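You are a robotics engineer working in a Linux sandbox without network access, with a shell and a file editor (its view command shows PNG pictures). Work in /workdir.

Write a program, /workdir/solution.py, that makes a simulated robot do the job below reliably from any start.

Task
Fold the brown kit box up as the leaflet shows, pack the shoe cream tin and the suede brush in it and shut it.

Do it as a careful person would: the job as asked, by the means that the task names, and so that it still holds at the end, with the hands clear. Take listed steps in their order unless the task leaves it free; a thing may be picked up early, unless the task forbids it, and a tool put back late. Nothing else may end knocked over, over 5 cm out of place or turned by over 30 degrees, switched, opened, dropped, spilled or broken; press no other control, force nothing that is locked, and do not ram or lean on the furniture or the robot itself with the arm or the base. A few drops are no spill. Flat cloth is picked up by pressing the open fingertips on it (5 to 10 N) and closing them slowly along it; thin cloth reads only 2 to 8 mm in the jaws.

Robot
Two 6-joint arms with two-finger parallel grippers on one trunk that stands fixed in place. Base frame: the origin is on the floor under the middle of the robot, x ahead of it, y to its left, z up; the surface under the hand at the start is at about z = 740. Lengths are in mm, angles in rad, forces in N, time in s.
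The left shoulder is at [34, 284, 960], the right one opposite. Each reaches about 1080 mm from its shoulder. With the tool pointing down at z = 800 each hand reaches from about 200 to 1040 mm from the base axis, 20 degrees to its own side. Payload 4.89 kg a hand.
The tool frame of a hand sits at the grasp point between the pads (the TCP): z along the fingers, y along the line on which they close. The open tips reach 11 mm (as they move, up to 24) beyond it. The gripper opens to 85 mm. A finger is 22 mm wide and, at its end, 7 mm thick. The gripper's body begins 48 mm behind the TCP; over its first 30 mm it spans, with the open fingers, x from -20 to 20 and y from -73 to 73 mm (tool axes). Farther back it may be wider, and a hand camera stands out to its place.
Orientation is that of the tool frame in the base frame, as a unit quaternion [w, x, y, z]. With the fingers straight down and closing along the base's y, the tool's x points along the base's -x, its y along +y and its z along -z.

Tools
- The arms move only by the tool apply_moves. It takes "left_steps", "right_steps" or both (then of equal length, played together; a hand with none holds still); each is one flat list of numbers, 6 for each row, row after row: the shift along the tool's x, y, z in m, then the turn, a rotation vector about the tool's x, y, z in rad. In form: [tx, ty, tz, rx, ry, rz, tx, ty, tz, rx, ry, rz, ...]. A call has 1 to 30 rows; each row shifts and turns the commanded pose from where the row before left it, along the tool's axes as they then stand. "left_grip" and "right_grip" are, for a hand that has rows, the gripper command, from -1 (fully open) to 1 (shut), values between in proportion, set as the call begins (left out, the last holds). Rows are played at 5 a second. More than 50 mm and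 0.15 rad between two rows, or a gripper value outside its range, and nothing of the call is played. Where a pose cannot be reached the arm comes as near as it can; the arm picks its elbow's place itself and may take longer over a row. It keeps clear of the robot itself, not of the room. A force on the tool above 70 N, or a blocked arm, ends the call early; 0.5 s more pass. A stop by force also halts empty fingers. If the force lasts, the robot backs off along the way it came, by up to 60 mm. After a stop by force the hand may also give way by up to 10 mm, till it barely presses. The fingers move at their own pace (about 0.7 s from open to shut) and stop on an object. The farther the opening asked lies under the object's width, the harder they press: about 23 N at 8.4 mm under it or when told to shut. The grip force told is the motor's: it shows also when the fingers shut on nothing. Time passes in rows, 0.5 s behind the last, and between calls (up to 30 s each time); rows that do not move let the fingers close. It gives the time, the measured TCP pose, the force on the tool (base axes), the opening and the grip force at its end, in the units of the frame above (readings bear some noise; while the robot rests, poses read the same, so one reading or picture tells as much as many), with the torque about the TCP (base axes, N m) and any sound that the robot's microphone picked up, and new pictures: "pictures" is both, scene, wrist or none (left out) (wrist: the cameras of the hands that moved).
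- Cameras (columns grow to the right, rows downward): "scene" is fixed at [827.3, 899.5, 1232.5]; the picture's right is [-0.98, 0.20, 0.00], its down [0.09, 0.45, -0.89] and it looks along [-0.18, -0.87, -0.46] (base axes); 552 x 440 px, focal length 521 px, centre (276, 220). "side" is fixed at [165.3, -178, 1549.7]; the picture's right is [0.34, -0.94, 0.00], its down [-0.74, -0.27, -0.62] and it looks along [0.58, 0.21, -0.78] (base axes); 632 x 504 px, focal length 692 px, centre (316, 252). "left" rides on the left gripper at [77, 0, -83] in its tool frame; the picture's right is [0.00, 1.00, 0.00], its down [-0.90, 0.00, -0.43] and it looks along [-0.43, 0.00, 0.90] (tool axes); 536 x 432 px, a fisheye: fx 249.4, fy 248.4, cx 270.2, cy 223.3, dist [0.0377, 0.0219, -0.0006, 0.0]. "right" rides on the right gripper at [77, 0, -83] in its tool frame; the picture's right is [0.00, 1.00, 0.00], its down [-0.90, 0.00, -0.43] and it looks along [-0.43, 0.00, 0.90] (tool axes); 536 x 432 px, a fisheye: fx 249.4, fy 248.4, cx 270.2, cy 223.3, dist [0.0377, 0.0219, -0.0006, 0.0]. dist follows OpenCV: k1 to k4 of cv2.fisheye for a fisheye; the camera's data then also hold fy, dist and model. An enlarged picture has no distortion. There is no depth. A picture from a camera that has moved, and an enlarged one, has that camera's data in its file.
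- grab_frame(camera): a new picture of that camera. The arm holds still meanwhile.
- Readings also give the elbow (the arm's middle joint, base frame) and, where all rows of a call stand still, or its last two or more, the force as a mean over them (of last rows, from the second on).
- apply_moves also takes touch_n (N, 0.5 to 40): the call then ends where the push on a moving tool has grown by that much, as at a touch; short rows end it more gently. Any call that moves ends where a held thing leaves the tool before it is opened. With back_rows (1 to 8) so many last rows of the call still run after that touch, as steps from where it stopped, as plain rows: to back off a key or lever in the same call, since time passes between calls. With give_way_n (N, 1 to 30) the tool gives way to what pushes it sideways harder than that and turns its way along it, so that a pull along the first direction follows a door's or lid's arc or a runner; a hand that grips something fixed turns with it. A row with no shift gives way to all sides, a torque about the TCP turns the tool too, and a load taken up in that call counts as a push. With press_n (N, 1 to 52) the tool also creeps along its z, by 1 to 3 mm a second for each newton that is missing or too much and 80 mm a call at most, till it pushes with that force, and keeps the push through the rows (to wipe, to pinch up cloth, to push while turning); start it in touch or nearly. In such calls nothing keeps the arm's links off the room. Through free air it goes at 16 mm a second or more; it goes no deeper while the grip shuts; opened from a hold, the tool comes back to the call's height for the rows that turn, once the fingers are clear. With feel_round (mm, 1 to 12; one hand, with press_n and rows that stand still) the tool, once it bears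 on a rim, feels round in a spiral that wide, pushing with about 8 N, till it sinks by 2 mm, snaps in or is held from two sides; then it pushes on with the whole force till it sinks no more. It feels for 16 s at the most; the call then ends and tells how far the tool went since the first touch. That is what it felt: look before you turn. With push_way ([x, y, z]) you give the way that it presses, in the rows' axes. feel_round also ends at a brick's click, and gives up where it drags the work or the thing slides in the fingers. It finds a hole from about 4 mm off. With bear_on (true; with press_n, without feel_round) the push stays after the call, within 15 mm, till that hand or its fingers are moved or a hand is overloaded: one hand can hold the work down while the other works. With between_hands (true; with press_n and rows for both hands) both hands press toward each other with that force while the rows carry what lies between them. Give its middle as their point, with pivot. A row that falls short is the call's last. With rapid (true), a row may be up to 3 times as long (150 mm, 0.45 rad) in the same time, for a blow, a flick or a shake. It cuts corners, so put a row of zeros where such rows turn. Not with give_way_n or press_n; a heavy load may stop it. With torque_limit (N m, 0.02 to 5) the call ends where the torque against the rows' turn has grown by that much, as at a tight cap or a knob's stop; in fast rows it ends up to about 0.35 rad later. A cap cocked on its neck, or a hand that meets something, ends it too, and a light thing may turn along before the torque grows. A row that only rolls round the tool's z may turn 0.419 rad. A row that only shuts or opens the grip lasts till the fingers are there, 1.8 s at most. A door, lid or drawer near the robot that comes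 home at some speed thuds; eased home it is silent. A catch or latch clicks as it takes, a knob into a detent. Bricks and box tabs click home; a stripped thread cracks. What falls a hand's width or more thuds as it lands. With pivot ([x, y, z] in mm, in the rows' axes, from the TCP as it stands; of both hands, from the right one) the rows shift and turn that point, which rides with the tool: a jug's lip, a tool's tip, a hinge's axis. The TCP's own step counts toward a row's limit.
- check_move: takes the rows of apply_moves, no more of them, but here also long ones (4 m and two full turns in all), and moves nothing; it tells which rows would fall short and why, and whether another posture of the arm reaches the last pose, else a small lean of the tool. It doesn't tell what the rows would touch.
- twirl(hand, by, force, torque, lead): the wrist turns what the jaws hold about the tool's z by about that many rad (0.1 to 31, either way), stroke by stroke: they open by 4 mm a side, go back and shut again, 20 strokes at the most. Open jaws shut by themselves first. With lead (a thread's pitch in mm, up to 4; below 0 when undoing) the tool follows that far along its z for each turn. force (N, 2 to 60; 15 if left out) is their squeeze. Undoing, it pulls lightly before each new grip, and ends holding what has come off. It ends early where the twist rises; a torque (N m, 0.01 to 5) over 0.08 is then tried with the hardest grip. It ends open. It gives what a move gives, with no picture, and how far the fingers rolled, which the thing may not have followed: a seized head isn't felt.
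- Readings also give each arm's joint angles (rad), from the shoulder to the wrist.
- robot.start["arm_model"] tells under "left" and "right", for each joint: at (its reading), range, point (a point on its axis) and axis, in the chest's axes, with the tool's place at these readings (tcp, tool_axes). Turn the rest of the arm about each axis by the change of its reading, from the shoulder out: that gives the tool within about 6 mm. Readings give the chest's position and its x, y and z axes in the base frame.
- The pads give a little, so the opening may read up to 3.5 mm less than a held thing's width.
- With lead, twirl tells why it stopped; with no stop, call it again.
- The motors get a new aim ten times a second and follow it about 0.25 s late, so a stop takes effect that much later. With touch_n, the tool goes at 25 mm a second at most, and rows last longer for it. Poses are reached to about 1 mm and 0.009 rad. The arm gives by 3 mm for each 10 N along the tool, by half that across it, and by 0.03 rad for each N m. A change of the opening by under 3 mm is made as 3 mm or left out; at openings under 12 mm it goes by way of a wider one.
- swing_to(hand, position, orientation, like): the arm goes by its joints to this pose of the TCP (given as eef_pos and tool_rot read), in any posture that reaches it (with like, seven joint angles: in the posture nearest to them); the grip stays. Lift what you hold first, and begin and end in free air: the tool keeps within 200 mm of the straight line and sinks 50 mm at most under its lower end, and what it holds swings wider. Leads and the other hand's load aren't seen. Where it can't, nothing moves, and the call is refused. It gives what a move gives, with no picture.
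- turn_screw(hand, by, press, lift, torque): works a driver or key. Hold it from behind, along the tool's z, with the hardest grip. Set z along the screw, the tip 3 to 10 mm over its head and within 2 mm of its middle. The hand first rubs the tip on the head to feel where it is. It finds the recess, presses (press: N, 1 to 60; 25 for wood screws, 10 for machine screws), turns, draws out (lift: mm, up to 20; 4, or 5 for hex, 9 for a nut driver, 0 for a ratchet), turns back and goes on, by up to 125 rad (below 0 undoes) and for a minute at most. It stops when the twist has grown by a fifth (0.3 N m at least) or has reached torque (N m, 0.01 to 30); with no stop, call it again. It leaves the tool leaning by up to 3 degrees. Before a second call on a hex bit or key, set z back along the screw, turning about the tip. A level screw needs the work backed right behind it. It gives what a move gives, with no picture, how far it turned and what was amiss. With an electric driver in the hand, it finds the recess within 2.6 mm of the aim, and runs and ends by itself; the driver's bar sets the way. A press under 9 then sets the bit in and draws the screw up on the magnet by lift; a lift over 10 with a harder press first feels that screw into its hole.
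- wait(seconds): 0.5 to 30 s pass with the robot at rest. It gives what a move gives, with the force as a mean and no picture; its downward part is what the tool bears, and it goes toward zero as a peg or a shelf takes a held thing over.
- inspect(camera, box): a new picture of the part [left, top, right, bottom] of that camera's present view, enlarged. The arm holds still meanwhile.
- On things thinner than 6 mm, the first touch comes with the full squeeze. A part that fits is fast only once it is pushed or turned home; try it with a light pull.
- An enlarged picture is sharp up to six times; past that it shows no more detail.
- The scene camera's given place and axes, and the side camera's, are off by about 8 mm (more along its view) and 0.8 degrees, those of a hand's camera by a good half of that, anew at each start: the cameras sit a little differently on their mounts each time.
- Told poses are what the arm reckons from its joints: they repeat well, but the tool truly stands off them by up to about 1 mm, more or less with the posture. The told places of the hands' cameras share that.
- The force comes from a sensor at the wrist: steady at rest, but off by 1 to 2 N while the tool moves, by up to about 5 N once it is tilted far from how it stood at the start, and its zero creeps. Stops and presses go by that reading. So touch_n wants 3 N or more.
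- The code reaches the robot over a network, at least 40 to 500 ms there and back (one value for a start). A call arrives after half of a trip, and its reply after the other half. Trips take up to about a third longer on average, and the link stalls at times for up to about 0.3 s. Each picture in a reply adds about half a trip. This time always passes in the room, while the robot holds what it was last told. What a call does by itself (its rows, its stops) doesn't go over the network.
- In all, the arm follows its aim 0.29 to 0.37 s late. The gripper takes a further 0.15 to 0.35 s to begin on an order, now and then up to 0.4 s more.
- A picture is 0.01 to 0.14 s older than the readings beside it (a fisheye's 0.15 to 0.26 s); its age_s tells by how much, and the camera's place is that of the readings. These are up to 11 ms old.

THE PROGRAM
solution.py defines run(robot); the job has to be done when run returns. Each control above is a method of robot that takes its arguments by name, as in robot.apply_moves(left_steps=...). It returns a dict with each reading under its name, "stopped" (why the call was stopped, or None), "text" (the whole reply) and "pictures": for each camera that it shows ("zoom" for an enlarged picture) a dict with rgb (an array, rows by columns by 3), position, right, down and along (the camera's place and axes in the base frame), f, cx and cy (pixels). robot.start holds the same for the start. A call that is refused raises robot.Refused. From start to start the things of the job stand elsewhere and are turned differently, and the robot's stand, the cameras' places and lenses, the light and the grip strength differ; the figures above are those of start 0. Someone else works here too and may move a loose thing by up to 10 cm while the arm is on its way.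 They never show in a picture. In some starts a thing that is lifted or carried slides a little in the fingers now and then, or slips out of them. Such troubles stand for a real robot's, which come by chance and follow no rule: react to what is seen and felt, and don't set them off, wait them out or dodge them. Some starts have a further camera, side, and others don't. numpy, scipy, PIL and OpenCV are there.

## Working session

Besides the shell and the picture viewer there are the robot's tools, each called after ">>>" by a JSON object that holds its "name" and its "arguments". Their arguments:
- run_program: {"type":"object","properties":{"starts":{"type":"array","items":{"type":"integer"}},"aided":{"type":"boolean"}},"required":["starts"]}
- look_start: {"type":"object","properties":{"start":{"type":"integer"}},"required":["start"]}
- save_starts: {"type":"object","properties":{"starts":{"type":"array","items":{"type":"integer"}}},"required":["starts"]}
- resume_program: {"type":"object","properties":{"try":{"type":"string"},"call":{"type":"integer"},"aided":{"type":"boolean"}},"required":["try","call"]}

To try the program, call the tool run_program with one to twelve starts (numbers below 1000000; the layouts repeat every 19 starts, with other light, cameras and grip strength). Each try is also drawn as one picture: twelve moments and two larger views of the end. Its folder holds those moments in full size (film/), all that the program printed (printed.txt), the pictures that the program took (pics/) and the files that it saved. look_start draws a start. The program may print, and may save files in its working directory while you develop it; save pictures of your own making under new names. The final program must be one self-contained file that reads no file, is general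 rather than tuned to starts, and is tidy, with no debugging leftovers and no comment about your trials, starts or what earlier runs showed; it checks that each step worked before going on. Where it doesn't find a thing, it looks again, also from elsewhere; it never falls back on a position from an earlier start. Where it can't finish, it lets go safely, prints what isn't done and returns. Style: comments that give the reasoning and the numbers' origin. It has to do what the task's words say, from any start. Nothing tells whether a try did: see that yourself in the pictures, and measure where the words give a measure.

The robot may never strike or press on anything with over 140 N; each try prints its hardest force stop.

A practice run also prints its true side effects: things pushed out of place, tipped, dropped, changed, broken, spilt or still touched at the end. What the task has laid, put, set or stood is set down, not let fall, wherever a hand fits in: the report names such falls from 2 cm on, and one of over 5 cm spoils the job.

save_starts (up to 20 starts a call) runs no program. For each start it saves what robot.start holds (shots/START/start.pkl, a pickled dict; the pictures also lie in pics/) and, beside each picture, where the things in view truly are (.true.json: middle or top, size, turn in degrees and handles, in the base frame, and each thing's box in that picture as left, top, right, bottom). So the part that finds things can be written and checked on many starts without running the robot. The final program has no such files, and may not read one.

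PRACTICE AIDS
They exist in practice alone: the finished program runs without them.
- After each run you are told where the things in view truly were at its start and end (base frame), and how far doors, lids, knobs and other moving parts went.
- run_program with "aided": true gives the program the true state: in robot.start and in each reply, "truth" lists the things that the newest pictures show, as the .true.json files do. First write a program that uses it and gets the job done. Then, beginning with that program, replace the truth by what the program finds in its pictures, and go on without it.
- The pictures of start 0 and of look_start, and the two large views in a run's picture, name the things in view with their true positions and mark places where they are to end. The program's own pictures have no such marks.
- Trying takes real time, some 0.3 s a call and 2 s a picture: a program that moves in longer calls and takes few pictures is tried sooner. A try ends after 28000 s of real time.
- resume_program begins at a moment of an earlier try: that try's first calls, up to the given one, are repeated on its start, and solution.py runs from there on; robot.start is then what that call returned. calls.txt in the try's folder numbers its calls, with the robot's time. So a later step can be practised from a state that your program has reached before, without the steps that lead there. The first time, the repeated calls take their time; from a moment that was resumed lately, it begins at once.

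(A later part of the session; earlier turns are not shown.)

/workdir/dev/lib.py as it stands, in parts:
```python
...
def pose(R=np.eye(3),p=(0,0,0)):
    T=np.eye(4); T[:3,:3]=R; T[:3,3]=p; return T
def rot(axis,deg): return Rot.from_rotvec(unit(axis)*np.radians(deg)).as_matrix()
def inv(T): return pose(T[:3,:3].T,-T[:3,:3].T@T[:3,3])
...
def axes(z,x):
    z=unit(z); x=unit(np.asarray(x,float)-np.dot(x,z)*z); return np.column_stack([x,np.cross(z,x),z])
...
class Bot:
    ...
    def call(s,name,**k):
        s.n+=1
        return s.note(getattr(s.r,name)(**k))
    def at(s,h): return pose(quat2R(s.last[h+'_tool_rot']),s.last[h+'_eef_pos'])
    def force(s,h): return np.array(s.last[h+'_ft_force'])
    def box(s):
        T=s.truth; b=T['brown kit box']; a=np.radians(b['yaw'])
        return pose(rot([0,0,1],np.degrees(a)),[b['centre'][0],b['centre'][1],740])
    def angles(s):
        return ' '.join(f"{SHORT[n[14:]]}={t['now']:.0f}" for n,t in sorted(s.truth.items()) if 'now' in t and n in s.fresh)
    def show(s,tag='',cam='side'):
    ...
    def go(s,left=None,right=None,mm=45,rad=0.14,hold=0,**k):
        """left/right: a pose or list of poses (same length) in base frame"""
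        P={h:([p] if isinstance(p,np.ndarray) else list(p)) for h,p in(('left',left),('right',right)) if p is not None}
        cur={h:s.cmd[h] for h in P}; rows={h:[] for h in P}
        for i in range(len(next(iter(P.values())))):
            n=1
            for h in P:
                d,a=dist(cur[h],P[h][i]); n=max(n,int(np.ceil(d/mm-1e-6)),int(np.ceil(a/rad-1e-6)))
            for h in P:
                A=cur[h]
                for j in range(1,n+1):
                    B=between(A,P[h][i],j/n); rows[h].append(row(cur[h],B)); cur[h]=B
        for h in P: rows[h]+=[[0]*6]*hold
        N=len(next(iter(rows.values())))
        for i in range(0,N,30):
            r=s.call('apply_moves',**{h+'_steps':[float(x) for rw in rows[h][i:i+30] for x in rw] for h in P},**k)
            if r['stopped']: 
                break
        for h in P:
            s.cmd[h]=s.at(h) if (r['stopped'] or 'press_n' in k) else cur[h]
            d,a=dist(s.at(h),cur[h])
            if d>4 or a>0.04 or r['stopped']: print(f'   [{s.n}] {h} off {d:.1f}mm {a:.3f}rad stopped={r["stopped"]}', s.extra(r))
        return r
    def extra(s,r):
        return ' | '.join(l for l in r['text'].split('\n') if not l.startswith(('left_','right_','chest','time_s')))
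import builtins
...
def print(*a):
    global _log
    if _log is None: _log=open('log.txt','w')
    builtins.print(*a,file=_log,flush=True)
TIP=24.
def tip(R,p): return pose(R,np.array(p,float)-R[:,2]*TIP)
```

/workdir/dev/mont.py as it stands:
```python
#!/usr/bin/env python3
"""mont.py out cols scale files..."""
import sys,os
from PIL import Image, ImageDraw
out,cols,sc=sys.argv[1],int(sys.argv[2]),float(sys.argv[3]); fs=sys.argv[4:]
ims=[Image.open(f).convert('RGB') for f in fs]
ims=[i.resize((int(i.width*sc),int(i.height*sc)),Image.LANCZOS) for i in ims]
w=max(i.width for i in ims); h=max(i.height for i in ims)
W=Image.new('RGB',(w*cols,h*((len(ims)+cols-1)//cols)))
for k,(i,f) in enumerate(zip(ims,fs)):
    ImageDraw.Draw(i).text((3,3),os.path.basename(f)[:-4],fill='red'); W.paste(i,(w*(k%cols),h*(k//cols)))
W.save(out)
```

```bash
cd /workdir; d=$(ls -d runs/* | tail -1); cut -c1-250 $d/log.txt; dev/mont.py tmp/a.png 3 0.8 $(ls $d/pics/*.png | grep -v 000_)
```

```text
pre L [-159.8   10.1    9.4] [-0.3  0.2  0. ] R [ 19.9 -29.8  14.8] [-0.8  0.5 -0.3] BW=-0 FW=-0 IW=-0 LBE=0 LFE=-0 LW=0 LS=0 LID=0 RBE=0 RFE=-0 RS=0 WT=-0
   [3] right off 9.3mm 0.004rad stopped=stopped in row 5 (right hand): the force on the tool changed by as much as was asked; the commanded pose now lies on the row's line, as far along as the tool got right joints allow a turn about the tool's z of:
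touchR L [-159.8   10.2    9.5] [-0.1  0.1  0.2] R [ 20.  -29.9   6.3] [-1.3  1.1  1. ] BW=0 FW=0 IW=-0 LBE=0 LFE=0 LW=-0 LS=0 LID=-0 RBE=0 RFE=0 RS=0 WT=-0
time_s: 6.1
left_eef_pos: [626.2, 193.5, 773.5]
left_tool_rot: [0.0, -0.431, 0.903, 0.0]
left_ft_force: [0.0, 0.1, 0.2]
left_wrist_torque: [-0.01, 0.0, 0.01]
left_gripper_width: 0.0
left_grip_force: 19.0
left_joint angles: [0.159, 0.595, 0.0, 1.833, 2.428, 1.571, 1.049]
left_elbow: [294.0, 375.0, 1311.9]
right_eef_pos: [735.7, 43.1, 769.0]
right_tool_rot: [0.151, -0.425, 0.89, 0.07]
right_ft_force: [-0.3, 1.7, 1.0]
right_wrist_torque: [-0.24, -0.03, -0.05]
right_gripper_width: 0.0
right_grip_force: 13.1
right_joint angles: [0.389, 0.909, 0.0, 1.361, 2.569, 1.415, -0.478]
right_elbow: [368.1, -286.1, 1221.1]
right joints allow a turn about the tool's z of: [3.491, -2.443]
chest position: [0.2, -0.0, 960.0]
chest axes: [[1.0, 0.0, 0.0], [0.0, 1.0, 0.0], [0.0, 0.0, 1.0]]
stopped in row 5 (right hand): the force on the tool changed by as much as was asked; the commanded pose now lies on the row's line, as far along as the tool got
pressR L [-160.1    9.9    9.9] [-0.3  0.3  0.1] R [ 20.  -29.9   5.9] [-2.9 -3.5 20.2] BW=0 FW=0 IW=-0 LBE=0 LFE=0 LW=-0 LS=0 LID=-0 RBE=0 RFE=0 RS=0 WT=-0
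right joints allow a turn about the tool's z of: [3.491, -2.443]
   [5] left off 5.1mm 0.001rad stopped=stopped in row 8 (left hand): the force on the tool changed by as much as was asked; the commanded pose now lies on the row's line, as far along as the tool got left joints allow a turn about the tool's z of: [4
touchL L [-159.8    9.7    0.1] [-0.  -0.3 -0.3] R [ 20.  -29.8   5.9] [-2.9 -3.7 20.2] BW=0 FW=0 IW=-0 LBE=0 LFE=0 LW=-0 LS=0 LID=-0 RBE=0 RFE=0 RS=0 WT=-0
wait L [-159.9    9.6    0.1] [1.1 0.1 1.4] R [ 20.  -29.8   5.9] [-3.2 -3.1 19.9] BW=0 FW=0 IW=-0 LBE=0 LFE=0 LW=-0 LS=0 LID=-0 RBE=0 RFE=0 RS=0 WT=-0
up1 L [-160.3   10.5    0.7] [ 0.6 -0.1 -0.1] R [ 20.  -29.7   5.9] [-3.1 -3.5 19.8] BW=0 FW=0 IW=-0 LBE=0 LFE=0 LW=-0 LS=0 LID=-0 RBE=0 RFE=0 RS=0 WT=-0
x-157 L [-157.4   10.5    1.1] [-0.7 -0.1  0. ] R [ 20.  -29.7   5.9] [-3.3 -3.4 20.1] BW=0 FW=0 IW=-0 LBE=0 LFE=0 LW=-0 LS=0 LID=-0 RBE=0 RFE=0 RS=0 WT=-0
x-156 L [-155.6   10.1    1.1] [ 0.1  0.1 -0.8] R [ 20.  -29.7   5.9] [-3.1 -3.2 19.9] BW=0 FW=0 IW=-0 LBE=0 LFE=0 LW=-0 LS=0 LID=-0 RBE=0 RFE=0 RS=0 WT=-0
x-155 L [-155.6   10.1    1.1] [-0.1 -0.1 -1. ] R [ 20.1 -29.7   5.9] [-3.  -3.1 20. ] BW=0 FW=0 IW=-0 LBE=0 LFE=0 LW=-0 LS=0 LID=-0 RBE=0 RFE=0 RS=0 WT=-0
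x-154 L [-154.5   10.2    1.1] [-0.3  0.  -1.2] R [ 20.  -29.6   5.9] [-3.  -3.2 20.1] BW=0 FW=0 IW=-0 LBE=0 LFE=0 LW=-0 LS=0 LID=-0 RBE=0 RFE=0 RS=0 WT=-0
x-153 L [-153.2   10.     0.7] [ 0.1  0.2 -0.8] R [ 20.  -29.6   5.9] [-3. -3. 20.] BW=0 FW=0 IW=-0 LBE=0 LFE=0 LW=-0 LS=0 LID=-0 RBE=0 RFE=0 RS=0 WT=-0
x-152 L [-152.5   10.2    1.1] [ 0.3  0.3 -0.3] R [ 20.  -29.6   5.9] [-2.8 -2.6 20. ] BW=0 FW=0 IW=-0 LBE=0 LFE=0 LW=-0 LS=0 LID=-0 RBE=0 RFE=0 RS=0 WT=-0
[14] pushed: BW=0 FW=0 IW=-0 LBE=0 LFE=0 LW=-0 LS=0 LID=-0 RBE=0 RFE=0 RS=0 WT=-0 | box [745.0, 85.0, 741.0] -39.0 0
a3 L [-151.5   10.5    3.6] [-0.2  0.1 -0.4] R [ 20.  -29.6   5.9] [-2.8 -3.3 19.7] BW=0 FW=0 IW=-0 LBE=0 LFE=0 LW=-0 LS=0 LID=-0 RBE=0 RFE=0 RS=0 WT=-0
a6 L [-152.1   10.1    6. ] [-0.1 -0.3 -1. ] R [ 20.1 -29.6   5.9] [-2.7 -2.8 19.7] BW=0 FW=0 IW=-0 LBE=0 LFE=0 LW=-0 LS=0 LID=-0 RBE=0 RFE=0 RS=0 WT=-0
a10 L [-151.3   10.2    9.5] [ 0.1 -0.6 -1. ] R [ 20.1 -29.6   5.9] [-2.5 -2.9 19.7] BW=0 FW=0 IW=-0 LBE=0 LFE=0 LW=-0 LS=0 LID=-0 RBE=0 RFE=0 RS=0 WT=-0
a15 L [-150.5   10.6   14.3] [-0.1  0.4 -0.7] R [ 20.1 -29.6   5.9] [-2.5 -2.4 19.6] BW=0 FW=0 IW=-0 LBE=0 LFE=0 LW=-0 LS=0 LID=-0 RBE=0 RFE=0 RS=0 WT=-0
a20 L [-149.3    9.8   18.9] [ 0.2  0.1 -0.7] R [ 20.1 -29.6   5.9] [-2.6 -2.6 20. ] BW=0 FW=0 IW=-0 LBE=0 LFE=0 LW=-0 LS=0 LID=-0 RBE=0 RFE=0 RS=0 WT=-0
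a30 L [-145.3   10.8   26.3] [ 0.   0.3 -0.6] R [ 20.  -29.5   5.9] [-3.  -2.6 19.7] BW=0 FW=0 IW=-0 LBE=0 LFE=0 LW=-0 LS=0 LID=-0 RBE=0 RFE=0 RS=0 WT=-0
[21] lifted: BW=0 FW=0 IW=-0 LBE=0 LFE=0 LW=-0 LS=0 LID=-0 RBE=0 RFE=0 RS=0 WT=-0 | box [745.0, 85.0, 741.0] -39.0 0
```

```bash
cd /workdir; python3 - <<'EOF'
s=open('dev/lib.py').read()
s=s.replace("""stopped={r["stopped"]}', s.extra(r))""","""', (r['stopped'] or '')[:70], s.extra(r))""")
s=s.replace("if not l.startswith(('left_','right_','chest','time_s')))","if not l.startswith(('left_','right_','chest','time_s','stopped in')) and 'joints allow' not in l)")
s=s.replace("if 'now' in t and n in s.fresh)","if 'now' in t and n in s.fresh and abs(t['now'])>0.6)")
s+='''
def fmt(v): return '('+','.join(f'{x:.1f}' for x in v)+')'
'''
open('dev/lib.py','w').write(s)
EOF
cat > solution.py <<'EOF'
import sys; sys.path.insert(0,'/workdir/dev')
from lib import *
def run(robot):
    b=Bot(robot); B=b.box()
    def st(tag):
        print(tag,'L',fmt((inv(B)@b.at('left')@[0,0,TIP,1])[:3]),fmt(B[:3,:3].T@b.force('left')),b.angles(),b.truth['brown kit box']['centre'][:2])
    RR=axes([0,0.35,-1],[0,-1,0])
    RL=axes([0,0,-1],[0,-1,0])
    b.go(right=B@tip(RR,(20,-30,150)),left=B@tip(RL,(-160,10,150)),left_grip=1,right_grip=1)
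    b.go(right=B@tip(RR,(20,-30,10)),left=B@tip(RL,(-160,10,30)),hold=1)
    r=b.go(right=b.cmd['right'],press_n=25,bear_on=True,hold=8,push_way=list(RR.T@[0,0,-1]))
    for name,RL,grip,x0,dz in (('back',axes([0,0,-1],[0,-1,0]),1,-160,0),('side',axes([0,0,-1],[-1,0,0]),1,-166,0),('pad',axes([0,0,-1],[0,-1,0]),-1,-154+42.5,-13)):
        print(name)
        b.go(left=B@tip(RL,(x0,10,30)),left_grip=grip,hold=3)
        b.go(left=B@tip(RL,(x0,10,5+dz)))
        r=b.go(left=B@tip(RL,(x0,10,-5+dz)),touch_n=4,mm=2); st('touchL')
        z0=(inv(B)@b.at('left')@[0,0,TIP,1])[2]
        b.go(left=B@tip(RL,(x0,10,z0+0.5)),hold=2); st('up')
        r=b.go(left=B@tip(RL,(x0+16,10,z0+0.5)),touch_n=4,mm=1.5); st('edge')
        x1=(inv(B)@b.at('left')@[0,0,TIP,1])[0]
        b.go(left=B@tip(RL,(x1+1,10,z0+0.5)),hold=2); st('in')
        for a in (3,6,10,15,20):
            t=np.radians(a)
            b.go(left=B@tip(RL,(x1+1+51*(1-np.cos(t)),10,z0+0.5+51*np.sin(t))),hold=2); st(f'a{a}')
        b.call('inspect',camera='scene',box=[220,200,340,300])
        b.go(left=B@tip(RL,(x0,10,30)),hold=1); st('off')
EOF
```

```text
(no output)
```

>>> {"name": "run_program", "arguments": {"starts": [0], "aided": true}}

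```text
start 0: the program ran to its end; ended at 71 s after 42 calls; force stops 0; side effects: kit box is still touched; picture: runs/005_start0/film.png
truly, at the start (base frame, mm): brown kit box middle [744.0, 85.0, 741.0], turned -39.0 degrees; shoe cream tin middle [503.0, -90.0, 750.0], turned -163.0 degrees; brown kit box inside top [746.0, 86.0, 743.0], turned -39.0 degrees; suede brush middle [561.0, -218.0, 752.0], turned -169.0 degrees; leaflet middle [879.0, -190.0, 873.0], turned -138.0 degrees; brown kit box inner wall middle [641.0, -43.0, 741.0], turned to -0.0 degrees (shut 90.0, open 0.0); brown kit box right front ear middle [771.0, -76.0, 741.0], turned to -0.0 degrees (shut 90.0, open 0.0); brown kit box wall top middle [659.0, -21.0, 741.0], turned to -0.0 degrees (shut 90.0, open 0.0); brown kit box left side middle [650.0, 162.0, 741.0], turned to 0.0 degrees (shut 90.0, open 0.0); brown kit box left front ear middle [582.0, 78.0, 741.0], turned to -0.0 degrees (shut 90.0, open 0.0); brown kit box front wall middle [677.0, 2.0, 741.0], turned to -0.0 degrees (shut 90.0, open 0.0); brown kit box left back ear middle [717.0, 245.0, 741.0], turned to 0.0 degrees (shut 90.0, open 0.0); brown kit box right side middle [839.0, 8.0, 741.0], turned to 0.0 degrees (shut 90.0, open 0.0); brown kit box back wall middle [812.0, 168.0, 741.0], turned to -0.0 degrees (shut 90.0, open 0.0); brown kit box left lid wing middle [792.0, 320.0, 741.0], turned to 0.0 degrees (shut 90.0, open 0.0)
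truly, at the end (base frame, mm): brown kit box middle [745.0, 85.0, 741.0], turned -39.0 degrees; shoe cream tin middle [503.0, -90.0, 750.0], turned -163.0 degrees; brown kit box inside top [746.0, 86.0, 743.0], turned -39.0 degrees; suede brush middle [561.0, -218.0, 752.0], turned -169.0 degrees; brown kit box left side middle [651.0, 162.0, 742.0], turned to 0.0 degrees (shut 90.0, open 0.0); brown kit box front wall middle [678.0, 2.0, 742.0], turned to 0.0 degrees (shut 90.0, open 0.0); brown kit box wall top middle [659.0, -21.0, 742.0], turned to -0.0 degrees (shut 90.0, open 0.0); brown kit box left back ear middle [718.0, 245.0, 742.0], turned to 0.0 degrees (shut 90.0, open 0.0); brown kit box right side middle [840.0, 8.0, 741.0], turned to 0.0 degrees (shut 90.0, open 0.0); brown kit box right front ear middle [772.0, -75.0, 742.0], turned to 0.0 degrees (shut 90.0, open 0.0); brown kit box left front ear middle [583.0, 79.0, 742.0], turned to 0.0 degrees (shut 90.0, open 0.0); brown kit box inner wall middle [642.0, -43.0, 742.0], turned to -0.0 degrees (shut 90.0, open 0.0); brown kit box back wall middle [813.0, 168.0, 741.0], turned to 0.0 degrees (shut 90.0, open 0.0); brown kit box right back ear middle [907.0, 91.0, 742.0], turned to 0.0 degrees (shut 90.0, open 0.0); brown kit box left lid wing middle [793.0, 320.0, 742.0], turned to -0.0 degrees (shut 90.0, open 0.0); brown kit box lid middle [877.0, 247.0, 742.0], turned to -0.0 degrees (shut 90.0, open 0.0)
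truly, parts that move: brown kit box inner wall turns from 90 (shut) to 0 (open) degrees: -0 at the start, -0 to -0 on the way, -0 at the end; brown kit box right front ear turns from 90 (shut) to 0 (open) degrees: -0 at the start, -0 to -0 on the way, 0 at the end; brown kit box wall top turns from 90 (shut) to 0 (open) degrees: -0 at the start, -0 to -0 on the way, -0 at the end; brown kit box left side turns from 90 (shut) to 0 (open) degrees: 0 at the start, 0 to 4.8 on the way, 0 at the end; brown kit box left front ear turns from 90 (shut) to 0 (open) degrees: -0 at the start, -0 to -0 on the way, 0 at the end; brown kit box front wall turns from 90 (shut) to 0 (open) degrees: -0 at the start, -0 to -0 on the way, 0 at the end; brown kit box left back ear turns from 90 (shut) to 0 (open) degrees: 0 at the start, 0 to 0 on the way, 0 at the end; brown kit box right side turns from 90 (shut) to 0 (open) degrees: 0 at the start, 0 to 0 on the way, 0 at the end
```

```bash
cd /workdir; d=$(ls -d runs/* | tail -1); cut -c1-200 $d/log.txt; dev/mont.py tmp/a.png 3 0.9 $(ls $d/pics/*.png | grep -v 000_)
```

```text
   [3] right off 4.3mm 0.006rad   
back
   [6] left off 5.3mm 0.002rad  stopped in row 5 (left hand): the force on the tool changed by as much 
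touchL L (-159.9,9.7,0.3) (-1.2,-0.3,1.8)  [745.0, 85.0]
up L (-160.8,10.1,0.5) (0.4,-0.0,-0.2)  [745.0, 85.0]
   [8] left off 8.7mm 0.002rad  stopped in row 8 (left hand): the force on the tool changed by as much 
edge L (-152.6,9.5,0.3) (-0.2,0.7,-0.5)  [745.0, 85.0]
in L (-151.9,9.7,0.8) (-2.6,0.1,-0.8)  [745.0, 85.0]
a3 L (-150.6,10.6,3.6) (0.7,0.1,-0.6)  [745.0, 85.0]
a6 L (-150.5,10.5,6.3) (0.2,0.1,-0.9)  [745.0, 85.0]
a10 L (-150.8,10.2,9.9) (0.6,-0.1,-1.1)  [745.0, 85.0]
a15 L (-149.8,10.5,13.8) (0.3,0.1,-0.7)  [745.0, 85.0]
a20 L (-148.3,10.9,18.5) (0.1,0.2,-0.4)  [745.0, 85.0]
off L (-159.3,10.7,30.1) (-0.3,0.2,-1.3)  [745.0, 85.0]
side
   [19] left off 5.1mm 0.004rad  stopped in row 5 (left hand): the force on the tool changed by as much 
touchL L (-165.4,10.4,0.1) (0.5,1.1,2.0)  [745.0, 85.0]
up L (-165.9,9.9,0.5) (0.1,0.1,-0.2)  [745.0, 85.0]
   [21] left off 7.4mm 0.004rad  stopped in row 9 (left hand): the force on the tool changed by as much 
edge L (-157.3,9.5,-0.1) (-0.4,-0.7,0.3)  [745.0, 85.0]
in L (-157.3,9.7,0.2) (-3.3,-1.3,-0.1)  [745.0, 85.0]
a3 L (-157.0,9.8,2.9) (-3.0,-0.8,-1.5) LS=3 [745.0, 85.0]
a6 L (-157.0,10.0,5.4) (-3.1,-0.3,-1.5) LS=5 [745.0, 85.0]
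a10 L (-155.6,10.8,9.8) (0.0,0.1,-0.5)  [745.0, 85.0]
a15 L (-154.6,10.7,14.5) (-0.2,0.2,-1.1)  [745.0, 85.0]
a20 L (-153.0,10.0,18.3) (-0.5,-0.0,-0.5)  [745.0, 85.0]
off L (-165.7,10.6,30.9) (0.2,0.1,-0.4)  [745.0, 85.0]
pad
   [32] left off 8.1mm 0.005rad  stopped in row 4 (left hand): the force on the tool changed by as much 
touchL L (-111.2,10.2,-9.9) (-0.9,0.6,0.5)  [745.0, 85.0]
up L (-111.9,10.6,-10.1) (-0.1,-0.1,0.6)  [745.0, 85.0]
edge L (-95.0,11.2,-10.4) (-1.6,-0.4,1.7)  [745.0, 85.0]
in L (-93.9,10.8,-10.1) (-1.4,0.0,1.3)  [745.0, 85.0]
a3 L (-93.7,10.5,-8.4) (-0.4,-0.0,-0.7)  [745.0, 85.0]
a6 L (-93.1,10.3,-5.8) (0.3,0.5,-0.8)  [745.0, 85.0]
a10 L (-92.4,10.8,-2.3) (0.3,-0.3,-0.9)  [745.0, 85.0]
a15 L (-91.8,11.0,2.5) (0.7,-0.6,-0.7)  [745.0, 85.0]
a20 L (-90.5,10.5,6.3) (0.6,0.0,-0.2)  [745.0, 85.0]
off L (-111.0,11.0,28.5) (0.3,-0.1,-1.2)  [745.0, 85.0]
```

View /workdir/tmp/a.png

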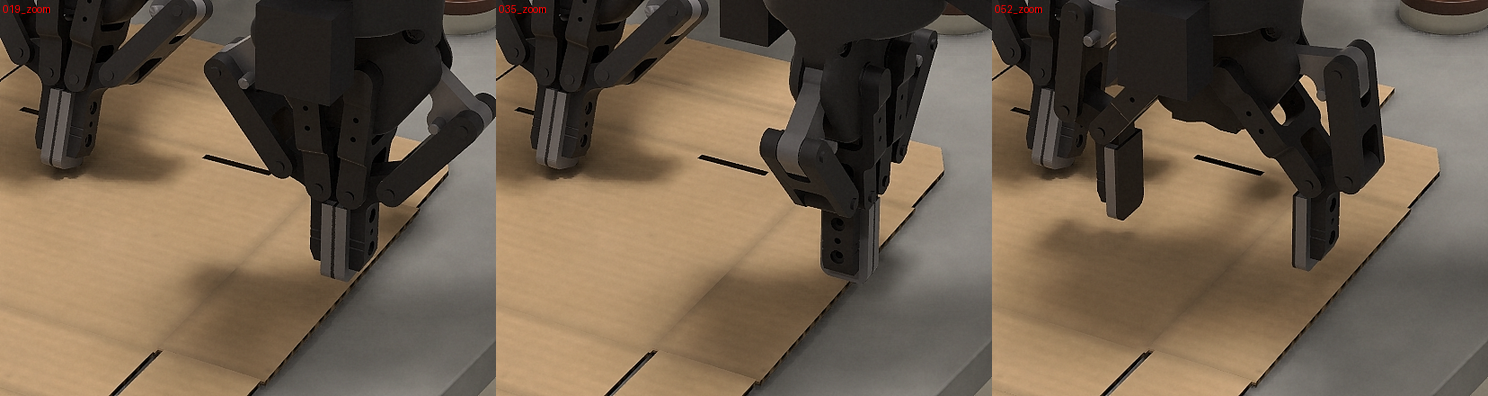

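```bash
cd /workdir; cat > solution.py <<'EOF'
import sys; sys.path.insert(0,'/workdir/dev')
from lib import *
def run(robot):
    b=Bot(robot); B=b.box()
    RR=axes([0,0.35,-1],[0,-1,0])
    R0=axes([0,0,-1],[0,-1,0])   # tool y = -x box
    c=np.array([0,42.5,11.4])
    def P(R,p): return B@pose(R,np.array(p,float)-R@c)
    def cp(): return (inv(B)@b.at('left')@[*c,1])[:3]
    def st(tag):
        print(tag,'L',fmt(cp()),fmt(B[:3,:3].T@b.force('left')),b.angles(),b.truth['brown kit box']['centre'][:2])
    RL=rot([0,1,0],-7)@R0
    b.go(right=B@tip(RR,(50,-30,150)),left=P(RL,(-160,10,150)),left_grip=-1,right_grip=1)
    b.go(right=B@tip(RR,(50,-30,10)),left=P(RL,(-160,10,8)),hold=1)
    r=b.go(right=b.cmd['right'],press_n=25,bear_on=True,hold=8,push_way=list(RR.T@[0,0,-1]))
    x0=-156
    b.go(left=P(RL,(x0,10,5)))
    r=b.go(left=P(RL,(x0,10,-5)),touch_n=4,mm=2); st('touchL')
    z0=cp()[2]
    b.go(left=P(RL,(x0,10,z0+0.2)),hold=2); st('up')
    r=b.go(left=P(RL,(x0+14,10,z0+0.2)),touch_n=5,mm=1.5); st('edge')
    x1=cp()[0]
    b.go(left=P(RL,(x1+2,10,z0+0.2)),hold=2); st('in')
    for a in (3,6,10,15,20,25,30,40,50):
        t=np.radians(a)
        b.go(left=P(rot([0,1,0],-7-a*0.3)@R0,(x1+2+51*(1-np.cos(t)),10,z0+0.2+51*np.sin(t))),hold=2); st(f'a{a}')
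        if a in(20,50): b.call('inspect',camera='scene',box=[220,200,340,300])
    R=rot([0,1,0],-22)@R0
    b.go(left=P(R,(-170,10,40)),hold=1); st('off')
    b.call('wait',seconds=3); st('wait')
    b.call('wait',seconds=10); st('wait')
    b.call('inspect',camera='scene',box=[220,200,340,300])
EOF
```

```text
(no output)
```

>>> {"name": "run_program", "arguments": {"starts": [0], "aided": true}}

```text
start 0: the program ran to its end; ended at 47 s after 23 calls; force stops 0; side effects: kit box is still touched; picture: runs/006_start0/film.png
truly, at the start (base frame, mm): brown kit box middle [744.0, 85.0, 741.0], turned -39.0 degrees; shoe cream tin middle [503.0, -90.0, 750.0], turned -163.0 degrees; brown kit box inside top [746.0, 86.0, 743.0], turned -39.0 degrees; suede brush middle [561.0, -218.0, 752.0], turned -169.0 degrees; leaflet middle [879.0, -190.0, 873.0], turned -138.0 degrees; brown kit box inner wall middle [641.0, -43.0, 741.0], turned to -0.0 degrees (shut 90.0, open 0.0); brown kit box right front ear middle [771.0, -76.0, 741.0], turned to -0.0 degrees (shut 90.0, open 0.0); brown kit box wall top middle [659.0, -21.0, 741.0], turned to -0.0 degrees (shut 90.0, open 0.0); brown kit box left side middle [650.0, 162.0, 741.0], turned to 0.0 degrees (shut 90.0, open 0.0); brown kit box left front ear middle [582.0, 78.0, 741.0], turned to -0.0 degrees (shut 90.0, open 0.0); brown kit box front wall middle [677.0, 2.0, 741.0], turned to -0.0 degrees (shut 90.0, open 0.0); brown kit box left back ear middle [717.0, 245.0, 741.0], turned to 0.0 degrees (shut 90.0, open 0.0); brown kit box right side middle [839.0, 8.0, 741.0], turned to 0.0 degrees (shut 90.0, open 0.0); brown kit box back wall middle [812.0, 168.0, 741.0],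 turned to -0.0 degrees (shut 90.0, open 0.0); brown kit box left lid wing middle [792.0, 320.0, 741.0], turned to 0.0 degrees (shut 90.0, open 0.0)
truly, at the end (base frame, mm): brown kit box middle [745.0, 85.0, 741.0], turned -39.0 degrees; shoe cream tin middle [503.0, -90.0, 750.0], turned -163.0 degrees; brown kit box inside top [746.0, 86.0, 743.0], turned -39.0 degrees; suede brush middle [561.0, -218.0, 752.0], turned -169.0 degrees; brown kit box left side middle [650.0, 162.0, 741.0], turned to 0.0 degrees (shut 90.0, open 0.0); brown kit box right side middle [840.0, 8.0, 741.0], turned to 0.0 degrees (shut 90.0, open 0.0); brown kit box front wall middle [678.0, 2.0, 742.0], turned to 0.0 degrees (shut 90.0, open 0.0); brown kit box right front ear middle [772.0, -75.0, 742.0], turned to 0.0 degrees (shut 90.0, open 0.0); brown kit box wall top middle [660.0, -21.0, 742.0], turned to -0.0 degrees (shut 90.0, open 0.0); brown kit box left back ear middle [718.0, 245.0, 742.0], turned to 0.0 degrees (shut 90.0, open 0.0); brown kit box left front ear middle [583.0, 78.0, 742.0], turned to 0.0 degrees (shut 90.0, open 0.0); brown kit box inner wall middle [642.0, -43.0, 742.0], turned to -0.0 degrees (shut 90.0, open 0.0); brown kit box back wall middle [813.0, 168.0, 741.0], turned to 0.0 degrees (shut 90.0, open 0.0); brown kit box right back ear middle [907.0, 91.0, 742.0], turned to 0.0 degrees (shut 90.0, open 0.0); brown kit box left lid wing middle [792.0, 321.0, 742.0], turned to 0.0 degrees (shut 90.0, open 0.0); leaflet middle [879.0, -190.0, 873.0], turned -138.0 degrees
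truly, parts that move: brown kit box inner wall turns from 90 (shut) to 0 (open) degrees: -0 at the start, -0 to -0 on the way, -0 at the end; brown kit box right front ear turns from 90 (shut) to 0 (open) degrees: -0 at the start, -0 to -0 on the way, 0 at the end; brown kit box wall top turns from 90 (shut) to 0 (open) degrees: -0 at the start, -0 to -0 on the way, -0 at the end; brown kit box left side turns from 90 (shut) to 0 (open) degrees: 0 at the start, 0 to 0 on the way, 0 at the end; brown kit box left front ear turns from 90 (shut) to 0 (open) degrees: -0 at the start, -0 to -0 on the way, 0 at the end; brown kit box front wall turns from 90 (shut) to 0 (open) degrees: -0 at the start, -0 to -0 on the way, 0 at the end; brown kit box left back ear turns from 90 (shut) to 0 (open) degrees: 0 at the start, 0 to 0 on the way, 0 at the end; brown kit box right side turns from 90 (shut) to 0 (open) degrees: 0 at the start, 0 to 0 on the way, 0 at the end
```

```bash
cd /workdir; d=$(ls -d runs/* | tail -1); cut -c1-200 $d/log.txt; dev/mont.py tmp/a.png 3 0.9 $(ls $d/pics/*.png | grep -v 000_)
```

```text
   [3] right off 4.4mm 0.007rad   
   [5] left off 5.4mm 0.006rad  stopped in row 5 (left hand): the force on the tool changed by as much 
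touchL L (-155.4,9.4,0.4) (-0.5,0.1,-0.2)  [745.0, 85.0]
up L (-156.1,10.8,0.3) (-0.0,-1.1,0.9)  [745.0, 85.0]
   [7] left off 7.9mm 0.003rad  stopped in row 7 (left hand): the force on the tool changed by as much 
edge L (-149.9,10.9,0.1) (0.9,0.1,0.0)  [745.0, 85.0]
in L (-147.9,10.1,0.1) (-0.5,1.6,1.8)  [745.0, 85.0]
a3 L (-147.9,9.6,2.3) (-0.1,-0.1,-0.9)  [745.0, 85.0]
a6 L (-147.2,9.7,5.3) (-0.1,-0.1,-0.5)  [745.0, 85.0]
a10 L (-147.1,10.3,8.5) (0.4,-0.0,-1.0)  [745.0, 85.0]
a15 L (-146.3,10.2,13.2) (0.1,-0.0,-0.8)  [745.0, 85.0]
a20 L (-144.6,9.7,17.6) (0.6,0.1,-0.4)  [745.0, 85.0]
a25 L (-143.2,10.0,21.0) (0.1,-0.0,-1.0)  [745.0, 85.0]
a30 L (-141.0,10.3,25.4) (-0.9,-0.8,-1.2)  [745.0, 85.0]
a40 L (-136.3,9.7,32.6) (-0.4,-0.2,-0.4)  [745.0, 85.0]
a50 L (-130.0,10.0,39.2) (0.4,-0.5,-0.7)  [745.0, 85.0]
off L (-170.4,9.8,38.7) (0.4,-0.0,-0.4)  [745.0, 85.0]
wait L (-170.4,9.7,38.8) (0.5,0.0,-0.4)  [745.0, 85.0]
wait L (-170.4,9.7,38.8) (0.6,0.4,-0.5)  [745.0, 85.0]
```

View /workdir/tmp/a.png

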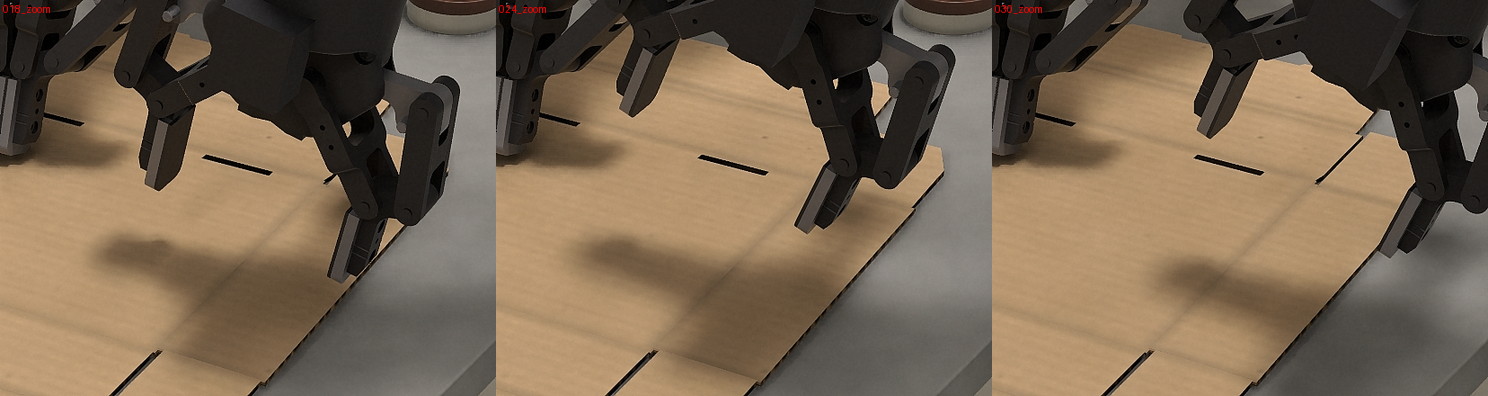

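```bash
cd /workdir; cat > solution.py <<'EOF'
import sys; sys.path.insert(0,'/workdir/dev')
from lib import *
def run(robot):
    b=Bot(robot); B=b.box()
    RR=axes([0,0.35,-1],[0,-1,0])
    R0=axes([0,0,-1],[0,-1,0])   # tool y = -x box
    b.go(right=B@tip(RR,(50,-30,150)),left=B@tip(R0,(-130,10,150)),left_grip=-1,right_grip=1)
    b.go(right=B@tip(RR,(50,-30,10)),hold=1)
    r=b.go(right=b.cmd['right'],press_n=30,bear_on=True,hold=8,push_way=list(RR.T@[0,0,-1]))
    RS=axes([0,0,-1],[-1,0,0])
    V=[('pad4',rot([0,1,0],-4)@R0,-1,[0,42.5,11.4]),('pad10',rot([0,1,0],-10)@R0,-1,[0,42.5,11.4]),('back',R0,1,[0,-5,24]),('side',RS,1,[-10,0,24])]
    for name,RL,grip,c in V:
        c=np.array(c,float)
        def P(R,p): return B@pose(R,np.array(p,float)-R@c)
        def cp(): return (inv(B)@b.at('left')@[*c,1])[:3]
        def st(): 
            f=B[:3,:3].T@b.force('left'); return f"[{f[0]:.1f},{f[2]:.1f} {b.truth['brown kit box left side']['now']:.0f}]"
        x0=-153
        b.go(left=P(RL,(x0,10,25)),left_grip=grip,hold=3)
        b.go(left=P(RL,(x0,10,4)))
        r=b.go(left=P(RL,(x0,10,-5)),touch_n=4,mm=2)
        z0=cp()[2]
        for ov in (2,4):
            x1=-147.2+ov; z=z0+0.6
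            b.go(left=[P(RL,(x0,10,10)),P(RL,(x0,10,z))],hold=1)
            b.go(left=P(RL,(x1,10,z)),mm=2,hold=2); out=[fmt(cp()),st()]
            for a in (4,10,16):
                t=np.radians(a)
                b.go(left=P(RL,(x1+51*(1-np.cos(t)),10,z+51*np.sin(t))),mm=3,hold=2); out.append(st())
            b.go(left=P(RL,(x0-5,10,16)),hold=1); out.append(st())
            print(name,f'z0={z0:.1f} ov={ov}',*out,b.truth['brown kit box']['centre'][:2])
EOF
```

```text
(no output)
```

>>> {"name": "run_program", "arguments": {"starts": [0], "aided": true}}

```text
start 0: the program ran to its end; ended at 110 s after 63 calls; force stops 0; side effects: kit box is still touched; picture: runs/007_start0/film.png
truly, at the start (base frame, mm): brown kit box middle [744.0, 85.0, 741.0], turned -39.0 degrees; shoe cream tin middle [503.0, -90.0, 750.0], turned -163.0 degrees; brown kit box inside top [746.0, 86.0, 743.0], turned -39.0 degrees; suede brush middle [561.0, -218.0, 752.0], turned -169.0 degrees; leaflet middle [879.0, -190.0, 873.0], turned -138.0 degrees; brown kit box inner wall middle [641.0, -43.0, 741.0], turned to -0.0 degrees (shut 90.0, open 0.0); brown kit box right front ear middle [771.0, -76.0, 741.0], turned to -0.0 degrees (shut 90.0, open 0.0); brown kit box wall top middle [659.0, -21.0, 741.0], turned to -0.0 degrees (shut 90.0, open 0.0); brown kit box left side middle [650.0, 162.0, 741.0], turned to 0.0 degrees (shut 90.0, open 0.0); brown kit box left front ear middle [582.0, 78.0, 741.0], turned to -0.0 degrees (shut 90.0, open 0.0); brown kit box front wall middle [677.0, 2.0, 741.0], turned to -0.0 degrees (shut 90.0, open 0.0); brown kit box left back ear middle [717.0, 245.0, 741.0], turned to 0.0 degrees (shut 90.0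, open 0.0); brown kit box right side middle [839.0, 8.0, 741.0], turned to 0.0 degrees (shut 90.0, open 0.0); brown kit box back wall middle [812.0, 168.0, 741.0], turned to -0.0 degrees (shut 90.0, open 0.0); brown kit box left lid wing middle [792.0, 320.0, 741.0], turned to 0.0 degrees (shut 90.0, open 0.0)
truly, at the end (base frame, mm): brown kit box middle [746.0, 85.0, 741.0], turned -39.0 degrees; shoe cream tin middle [503.0, -90.0, 750.0], turned -163.0 degrees; brown kit box inside top [748.0, 86.0, 743.0], turned -39.0 degrees; suede brush middle [561.0, -218.0, 752.0], turned -169.0 degrees; brown kit box left side middle [652.0, 162.0, 741.0], turned to -0.0 degrees (shut 90.0, open 0.0); brown kit box right side middle [841.0, 8.0, 741.0], turned to 0.1 degrees (shut 90.0, open 0.0); brown kit box front wall middle [679.0, 1.0, 742.0], turned to 0.0 degrees (shut 90.0, open 0.0); brown kit box right front ear middle [773.0, -76.0, 742.0], turned to 0.0 degrees (shut 90.0, open 0.0); brown kit box wall top middle [661.0, -21.0, 742.0], turned to -0.0 degrees (shut 90.0, open 0.0); brown kit box left back ear middle [719.0, 245.0, 742.0], turned to 0.0 degrees (shut 90.0, open 0.0); brown kit box left front ear middle [584.0, 78.0, 742.0], turned to 0.0 degrees (shut 90.0, open 0.0); brown kit box inner wall middle [643.0, -43.0, 742.0], turned to -0.0 degrees (shut 90.0, open 0.0); brown kit box back wall middle [814.0, 168.0, 741.0], turned to 0.0 degrees (shut 90.0, open 0.0); brown kit box right back ear middle [908.0, 91.0, 742.0], turned to 0.0 degrees (shut 90.0, open 0.0); brown kit box left lid wing middle [794.0, 320.0, 742.0], turned to -0.0 degrees (shut 90.0, open 0.0); leaflet middle [879.0, -190.0, 873.0], turned -138.0 degrees
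truly, parts that move: brown kit box inner wall turns from 90 (shut) to 0 (open) degrees: -0 at the start, -0 to -0 on the way, -0 at the end; brown kit box right front ear turns from 90 (shut) to 0 (open) degrees: -0 at the start, -0 to -0 on the way, 0 at the end; brown kit box wall top turns from 90 (shut) to 0 (open) degrees: -0 at the start, -0 to -0 on the way, -0 at the end; brown kit box left side turns from 90 (shut) to 0 (open) degrees: 0 at the start, 0 to 13.2 on the way, -0 at the end; brown kit box left front ear turns from 90 (shut) to 0 (open) degrees: -0 at the start, -0 to -0 on the way, 0 at the end; brown kit box front wall turns from 90 (shut) to 0 (open) degrees: -0 at the start, -0 to -0 on the way, 0 at the end; brown kit box left back ear turns from 90 (shut) to 0 (open) degrees: 0 at the start, 0 to 0 on the way, 0 at the end; brown kit box right side turns from 90 (shut) to 0 (open) degrees: 0 at the start, 0 to 0.1 on the way, 0.1 at the end
```

```bash
cd /workdir; d=$(ls -d runs/* | tail -1); grep -v '^   ' $d/log.txt|cut -c1-200
```

```text
pad4 z0=0.0 ov=2 (-146.2,9.7,0.1) [-0.0,-0.3 0] [-0.2,-0.2 0] [0.3,-0.3 0] [0.1,-0.9 0] [0.5,-0.2 0] [745.0, 85.0]
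pad4 z0=0.0 ov=4 (-143.7,9.8,2.6) [-2.8,3.0 -0] [-0.6,-1.0 -0] [0.1,-0.6 0] [0.4,0.0 0] [0.2,-0.4 0] [745.0, 85.0]
pad10 z0=0.6 ov=2 (-145.5,10.6,1.7) [-0.1,0.2 -0] [0.2,-0.3 -0] [0.3,-0.6 0] [-0.3,-0.5 0] [0.5,-1.2 0] [745.0, 85.0]
pad10 z0=0.6 ov=4 (-143.8,10.5,2.6) [-1.6,1.9 -0] [0.0,-0.1 -0] [0.1,-0.8 0] [-0.5,-0.1 0] [-0.1,-0.6 0] [745.0, 85.0]
back z0=0.1 ov=2 (-146.7,9.8,0.3) [-4.3,-0.7 -0] [-3.0,-1.6 3] [-0.3,-0.8 0] [-0.4,-1.4 0] [0.1,-0.6 0] [746.0, 85.0]
back z0=0.1 ov=4 (-146.4,10.3,0.3) [-7.9,0.1 -0] [-7.3,-1.5 3] [-7.9,-2.2 9] [-0.1,-0.6 0] [0.1,0.5 0] [746.0, 85.0]
side z0=0.1 ov=2 (-146.7,9.8,0.3) [-2.1,-0.1 0] [-4.0,-1.5 3] [0.0,-0.5 0] [0.1,-0.7 0] [0.7,-0.5 0] [746.0, 85.0]
side z0=0.1 ov=4 (-146.5,9.9,0.3) [-8.0,1.0 -0] [-10.0,-1.6 2] [-9.7,-2.2 8] [-8.9,-3.1 13] [0.3,0.0 -0] [746.0, 85.0]
```

```bash
cd /workdir; cat >> dev/lib.py <<'EOF'
def project(c,P):
    d=np.asarray(P,float)-c['position']; x=d@c['right']; y=d@c['down']; z=d@c['along']
    if c.get('model')=='fisheye':
        r=np.hypot(x,y)+1e-9; t=np.arctan2(r,z); k=c['dist']; td=t*(1+k[0]*t**2+k[1]*t**4+k[2]*t**6+k[3]*t**8)
        return np.stack([c['cx']+c['f']*td*x/r,c['cy']+c['fy']*td*y/r],-1)
    return np.stack([c['cx']+c['f']*x/z,c['cy']+c['f']*y/z],-1)
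def zoom(b,cam,P,mm):
    c=b.r.start['pictures'].get(cam) or b.cams[cam]
    u,v=project(c,P); h=mm*c['f']/((np.asarray(P)-c['position'])@c['along'])
    H,W=c['rgb'].shape[:2]
    return b.call('inspect',camera=cam,box=[int(max(0,u-h)),int(max(0,v-h*0.8)),int(min(W,u+h)),int(min(H,v+h*0.8))])
EOF
cat > solution.py <<'EOF'
import sys; sys.path.insert(0,'/workdir/dev')
from lib import *
def run(robot):
    b=Bot(robot); B=b.box()
    c=robot.start['pictures']['scene']
    p=c['position']+c['along']*400
    for x,g in ((c['along'],1),(c['right'],1),(c['along'],0.5)):
        R=axes(c['down'],x)
        b.go(left=pose(R,p),left_grip=g,hold=3)
        r=zoom(b,'scene',p,36); print(r['pictures']['zoom']['f'], b.last['left_gripper_width'])
    RR=axes([0,0.35,-1],[0,-1,0])
    RS=axes([0,0,-1],[-1,0,0])
    b.go(right=B@tip(RR,(50,-30,150)),left=B@tip(RS,(-170,10,150)),left_grip=1,right_grip=1)
    b.go(right=B@tip(RR,(50,-30,10)),hold=1)
    r=b.go(right=b.cmd['right'],press_n=35,bear_on=True,hold=8,push_way=list(RR.T@[0,0,-1]))
    c=np.array([-7.5,0,20.5]); r=3.5
    def P(R,p): return B@pose(R,np.array(p,float)-R@c)
    def cp(): return (inv(B)@b.at('left')@[*c,1])[:3]
    def st(tag): 
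        f=B[:3,:3].T@b.force('left'); print(tag,fmt(cp()),fmt(f),b.angles())
    x0=-156; z=3.5+0.5
    b.go(left=P(RS,(x0,10,12)),hold=1)
    b.go(left=P(RS,(x0,10,z)),hold=1); st('down')
    rad=51+r-5
    for a in (0,4,8,12,16,20,25,30,40,50,60):
        t=np.radians(a)
        R=rot([0,1,0],-min(a*1.5,30))@RS
        b.go(left=P(R,(-96.5-rad*np.cos(t),10,z+rad*np.sin(t))),mm=3,hold=2); st(f'a{a}')
        if a in (20,60): zoom(b,'scene',(B@[-120,10,20,1])[:3],90)
    b.go(left=P(R,(-165,10,40)),hold=1); st('off')
    b.call('wait',seconds=3); st('wait')
    b.call('wait',seconds=10); st('wait')
EOF
```

```text
(no output)
```

>>> {"name": "run_program", "arguments": {"starts": [0], "aided": true}}

```text
start 0: the program ran to its end; ended at 61 s after 27 calls; force stops 0; side effects: kit box is still touched; picture: runs/008_start0/film.png
truly, at the start (base frame, mm): brown kit box middle [744.0, 85.0, 741.0], turned -39.0 degrees; shoe cream tin middle [503.0, -90.0, 750.0], turned -163.0 degrees; brown kit box inside top [746.0, 86.0, 743.0], turned -39.0 degrees; suede brush middle [561.0, -218.0, 752.0], turned -169.0 degrees; leaflet middle [879.0, -190.0, 873.0], turned -138.0 degrees; brown kit box inner wall middle [641.0, -43.0, 741.0], turned to -0.0 degrees (shut 90.0, open 0.0); brown kit box right front ear middle [771.0, -76.0, 741.0], turned to -0.0 degrees (shut 90.0, open 0.0); brown kit box wall top middle [659.0, -21.0, 741.0], turned to -0.0 degrees (shut 90.0, open 0.0); brown kit box left side middle [650.0, 162.0, 741.0], turned to 0.0 degrees (shut 90.0, open 0.0); brown kit box left front ear middle [582.0, 78.0, 741.0], turned to -0.0 degrees (shut 90.0, open 0.0); brown kit box front wall middle [677.0, 2.0, 741.0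], turned to -0.0 degrees (shut 90.0, open 0.0); brown kit box left back ear middle [717.0, 245.0, 741.0], turned to 0.0 degrees (shut 90.0, open 0.0); brown kit box right side middle [839.0, 8.0, 741.0], turned to 0.0 degrees (shut 90.0, open 0.0); brown kit box back wall middle [812.0, 168.0, 741.0], turned to -0.0 degrees (shut 90.0, open 0.0); brown kit box left lid wing middle [792.0, 320.0, 741.0], turned to 0.0 degrees (shut 90.0, open 0.0)
truly, at the end (base frame, mm): brown kit box middle [748.0, 85.0, 741.0], turned -39.0 degrees; shoe cream tin middle [503.0, -90.0, 750.0], turned -163.0 degrees; brown kit box inside top [749.0, 86.0, 743.0], turned -39.0 degrees; suede brush middle [561.0, -218.0, 752.0], turned -169.0 degrees; brown kit box left side middle [653.0, 162.0, 744.0], turned to 6.7 degrees (shut 90.0, open 0.0); brown kit box right side middle [842.0, 7.0, 741.0], turned to 0.1 degrees (shut 90.0, open 0.0); brown kit box front wall middle [679.0, 2.0, 742.0], turned to 0.0 degrees (shut 90.0, open 0.0); brown kit box right front ear middle [773.0, -76.0, 742.0], turned to 0.0 degrees (shut 90.0, open 0.0); brown kit box wall top middle [661.0, -21.0, 742.0], turned to -0.0 degrees (shut 90.0, open 0.0); brown kit box left back ear middle [721.0, 244.0, 744.0], turned to 0.0 degrees (shut 90.0, open 0.0); brown kit box inner wall middle [643.0, -42.0, 742.0], turned to -0.0 degrees (shut 90.0, open 0.0); brown kit box left front ear middle [585.0, 79.0, 744.0], turned to 0.0 degrees (shut 90.0, open 0.0); brown kit box back wall middle [816.0, 167.0, 741.0], turned to 0.0 degrees (shut 90.0, open 0.0); brown kit box right back ear middle [910.0, 89.0, 742.0], turned to 0.0 degrees (shut 90.0, open 0.0); brown kit box left lid wing middle [796.0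, 320.0, 742.0], turned to -0.0 degrees (shut 90.0, open 0.0); leaflet middle [879.0, -190.0, 873.0], turned -138.0 degrees
truly, parts that move: brown kit box inner wall turns from 90 (shut) to 0 (open) degrees: -0 at the start, -0 to -0 on the way, -0 at the end; brown kit box right front ear turns from 90 (shut) to 0 (open) degrees: -0 at the start, -0 to -0 on the way, 0 at the end; brown kit box wall top turns from 90 (shut) to 0 (open) degrees: -0 at the start, -0 to -0 on the way, -0 at the end; brown kit box left side turns from 90 (shut) to 0 (open) degrees: 0 at the start, 0 to 23.1 on the way, 6.7 at the end; brown kit box left front ear turns from 90 (shut) to 0 (open) degrees: -0 at the start, -0 to -0 on the way, 0 at the end; brown kit box front wall turns from 90 (shut) to 0 (open) degrees: -0 at the start, -0 to -0 on the way, 0 at the end; brown kit box left back ear turns from 90 (shut) to 0 (open) degrees: 0 at the start, 0 to 0 on the way, 0 at the end; brown kit box right side turns from 90 (shut) to 0 (open) degrees: 0 at the start, 0 to 0.1 on the way, 0.1 at the end
```

```bash
cd /workdir; d=$(ls -d runs/* | tail -1); cut -c1-200 $d/log.txt; dev/mont.py tmp/a.png 3 0.9 $(ls $d/pics/*.png | grep -v 000_)
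```

```text
3054.9 0.0
3054.9 0.0
3054.9 20.7
   [9] right off 4.2mm 0.011rad   
down (-155.1,10.5,3.7) (-0.0,-0.4,0.1) 
a0 (-149.2,10.4,3.6) (-14.2,1.3,3.9) 
a4 (-148.9,10.6,5.6) (-11.3,1.0,-0.5) LS=3
a8 (-148.6,10.9,8.5) (-11.3,0.8,-1.7) LS=6
a12 (-148.1,11.2,12.1) (-9.6,2.5,-1.8) LS=10
a16 (-147.1,11.1,16.2) (-10.5,2.7,-2.4) LS=15
a20 (-145.9,11.2,19.1) (-10.4,1.7,-0.9) LS=19
a25 (-143.9,10.7,23.4) (-10.5,2.3,-0.7) LS=23
a30 (-139.0,10.2,28.5) (-0.7,-0.8,-1.1) LS=7
a40 (-133.9,10.2,35.4) (0.1,-0.1,-0.9) LS=7
a50 (-127.7,10.5,41.3) (-0.2,-1.0,-0.5) LS=7
a60 (-120.9,10.4,46.5) (-0.6,-0.7,-0.7) LS=7
off (-164.1,10.4,39.9) (0.4,-0.5,-0.3) LS=7
wait (-164.1,10.4,39.9) (0.4,-0.7,-0.1) LS=7
wait (-164.1,10.4,39.9) (0.2,-0.9,0.0) LS=7
```

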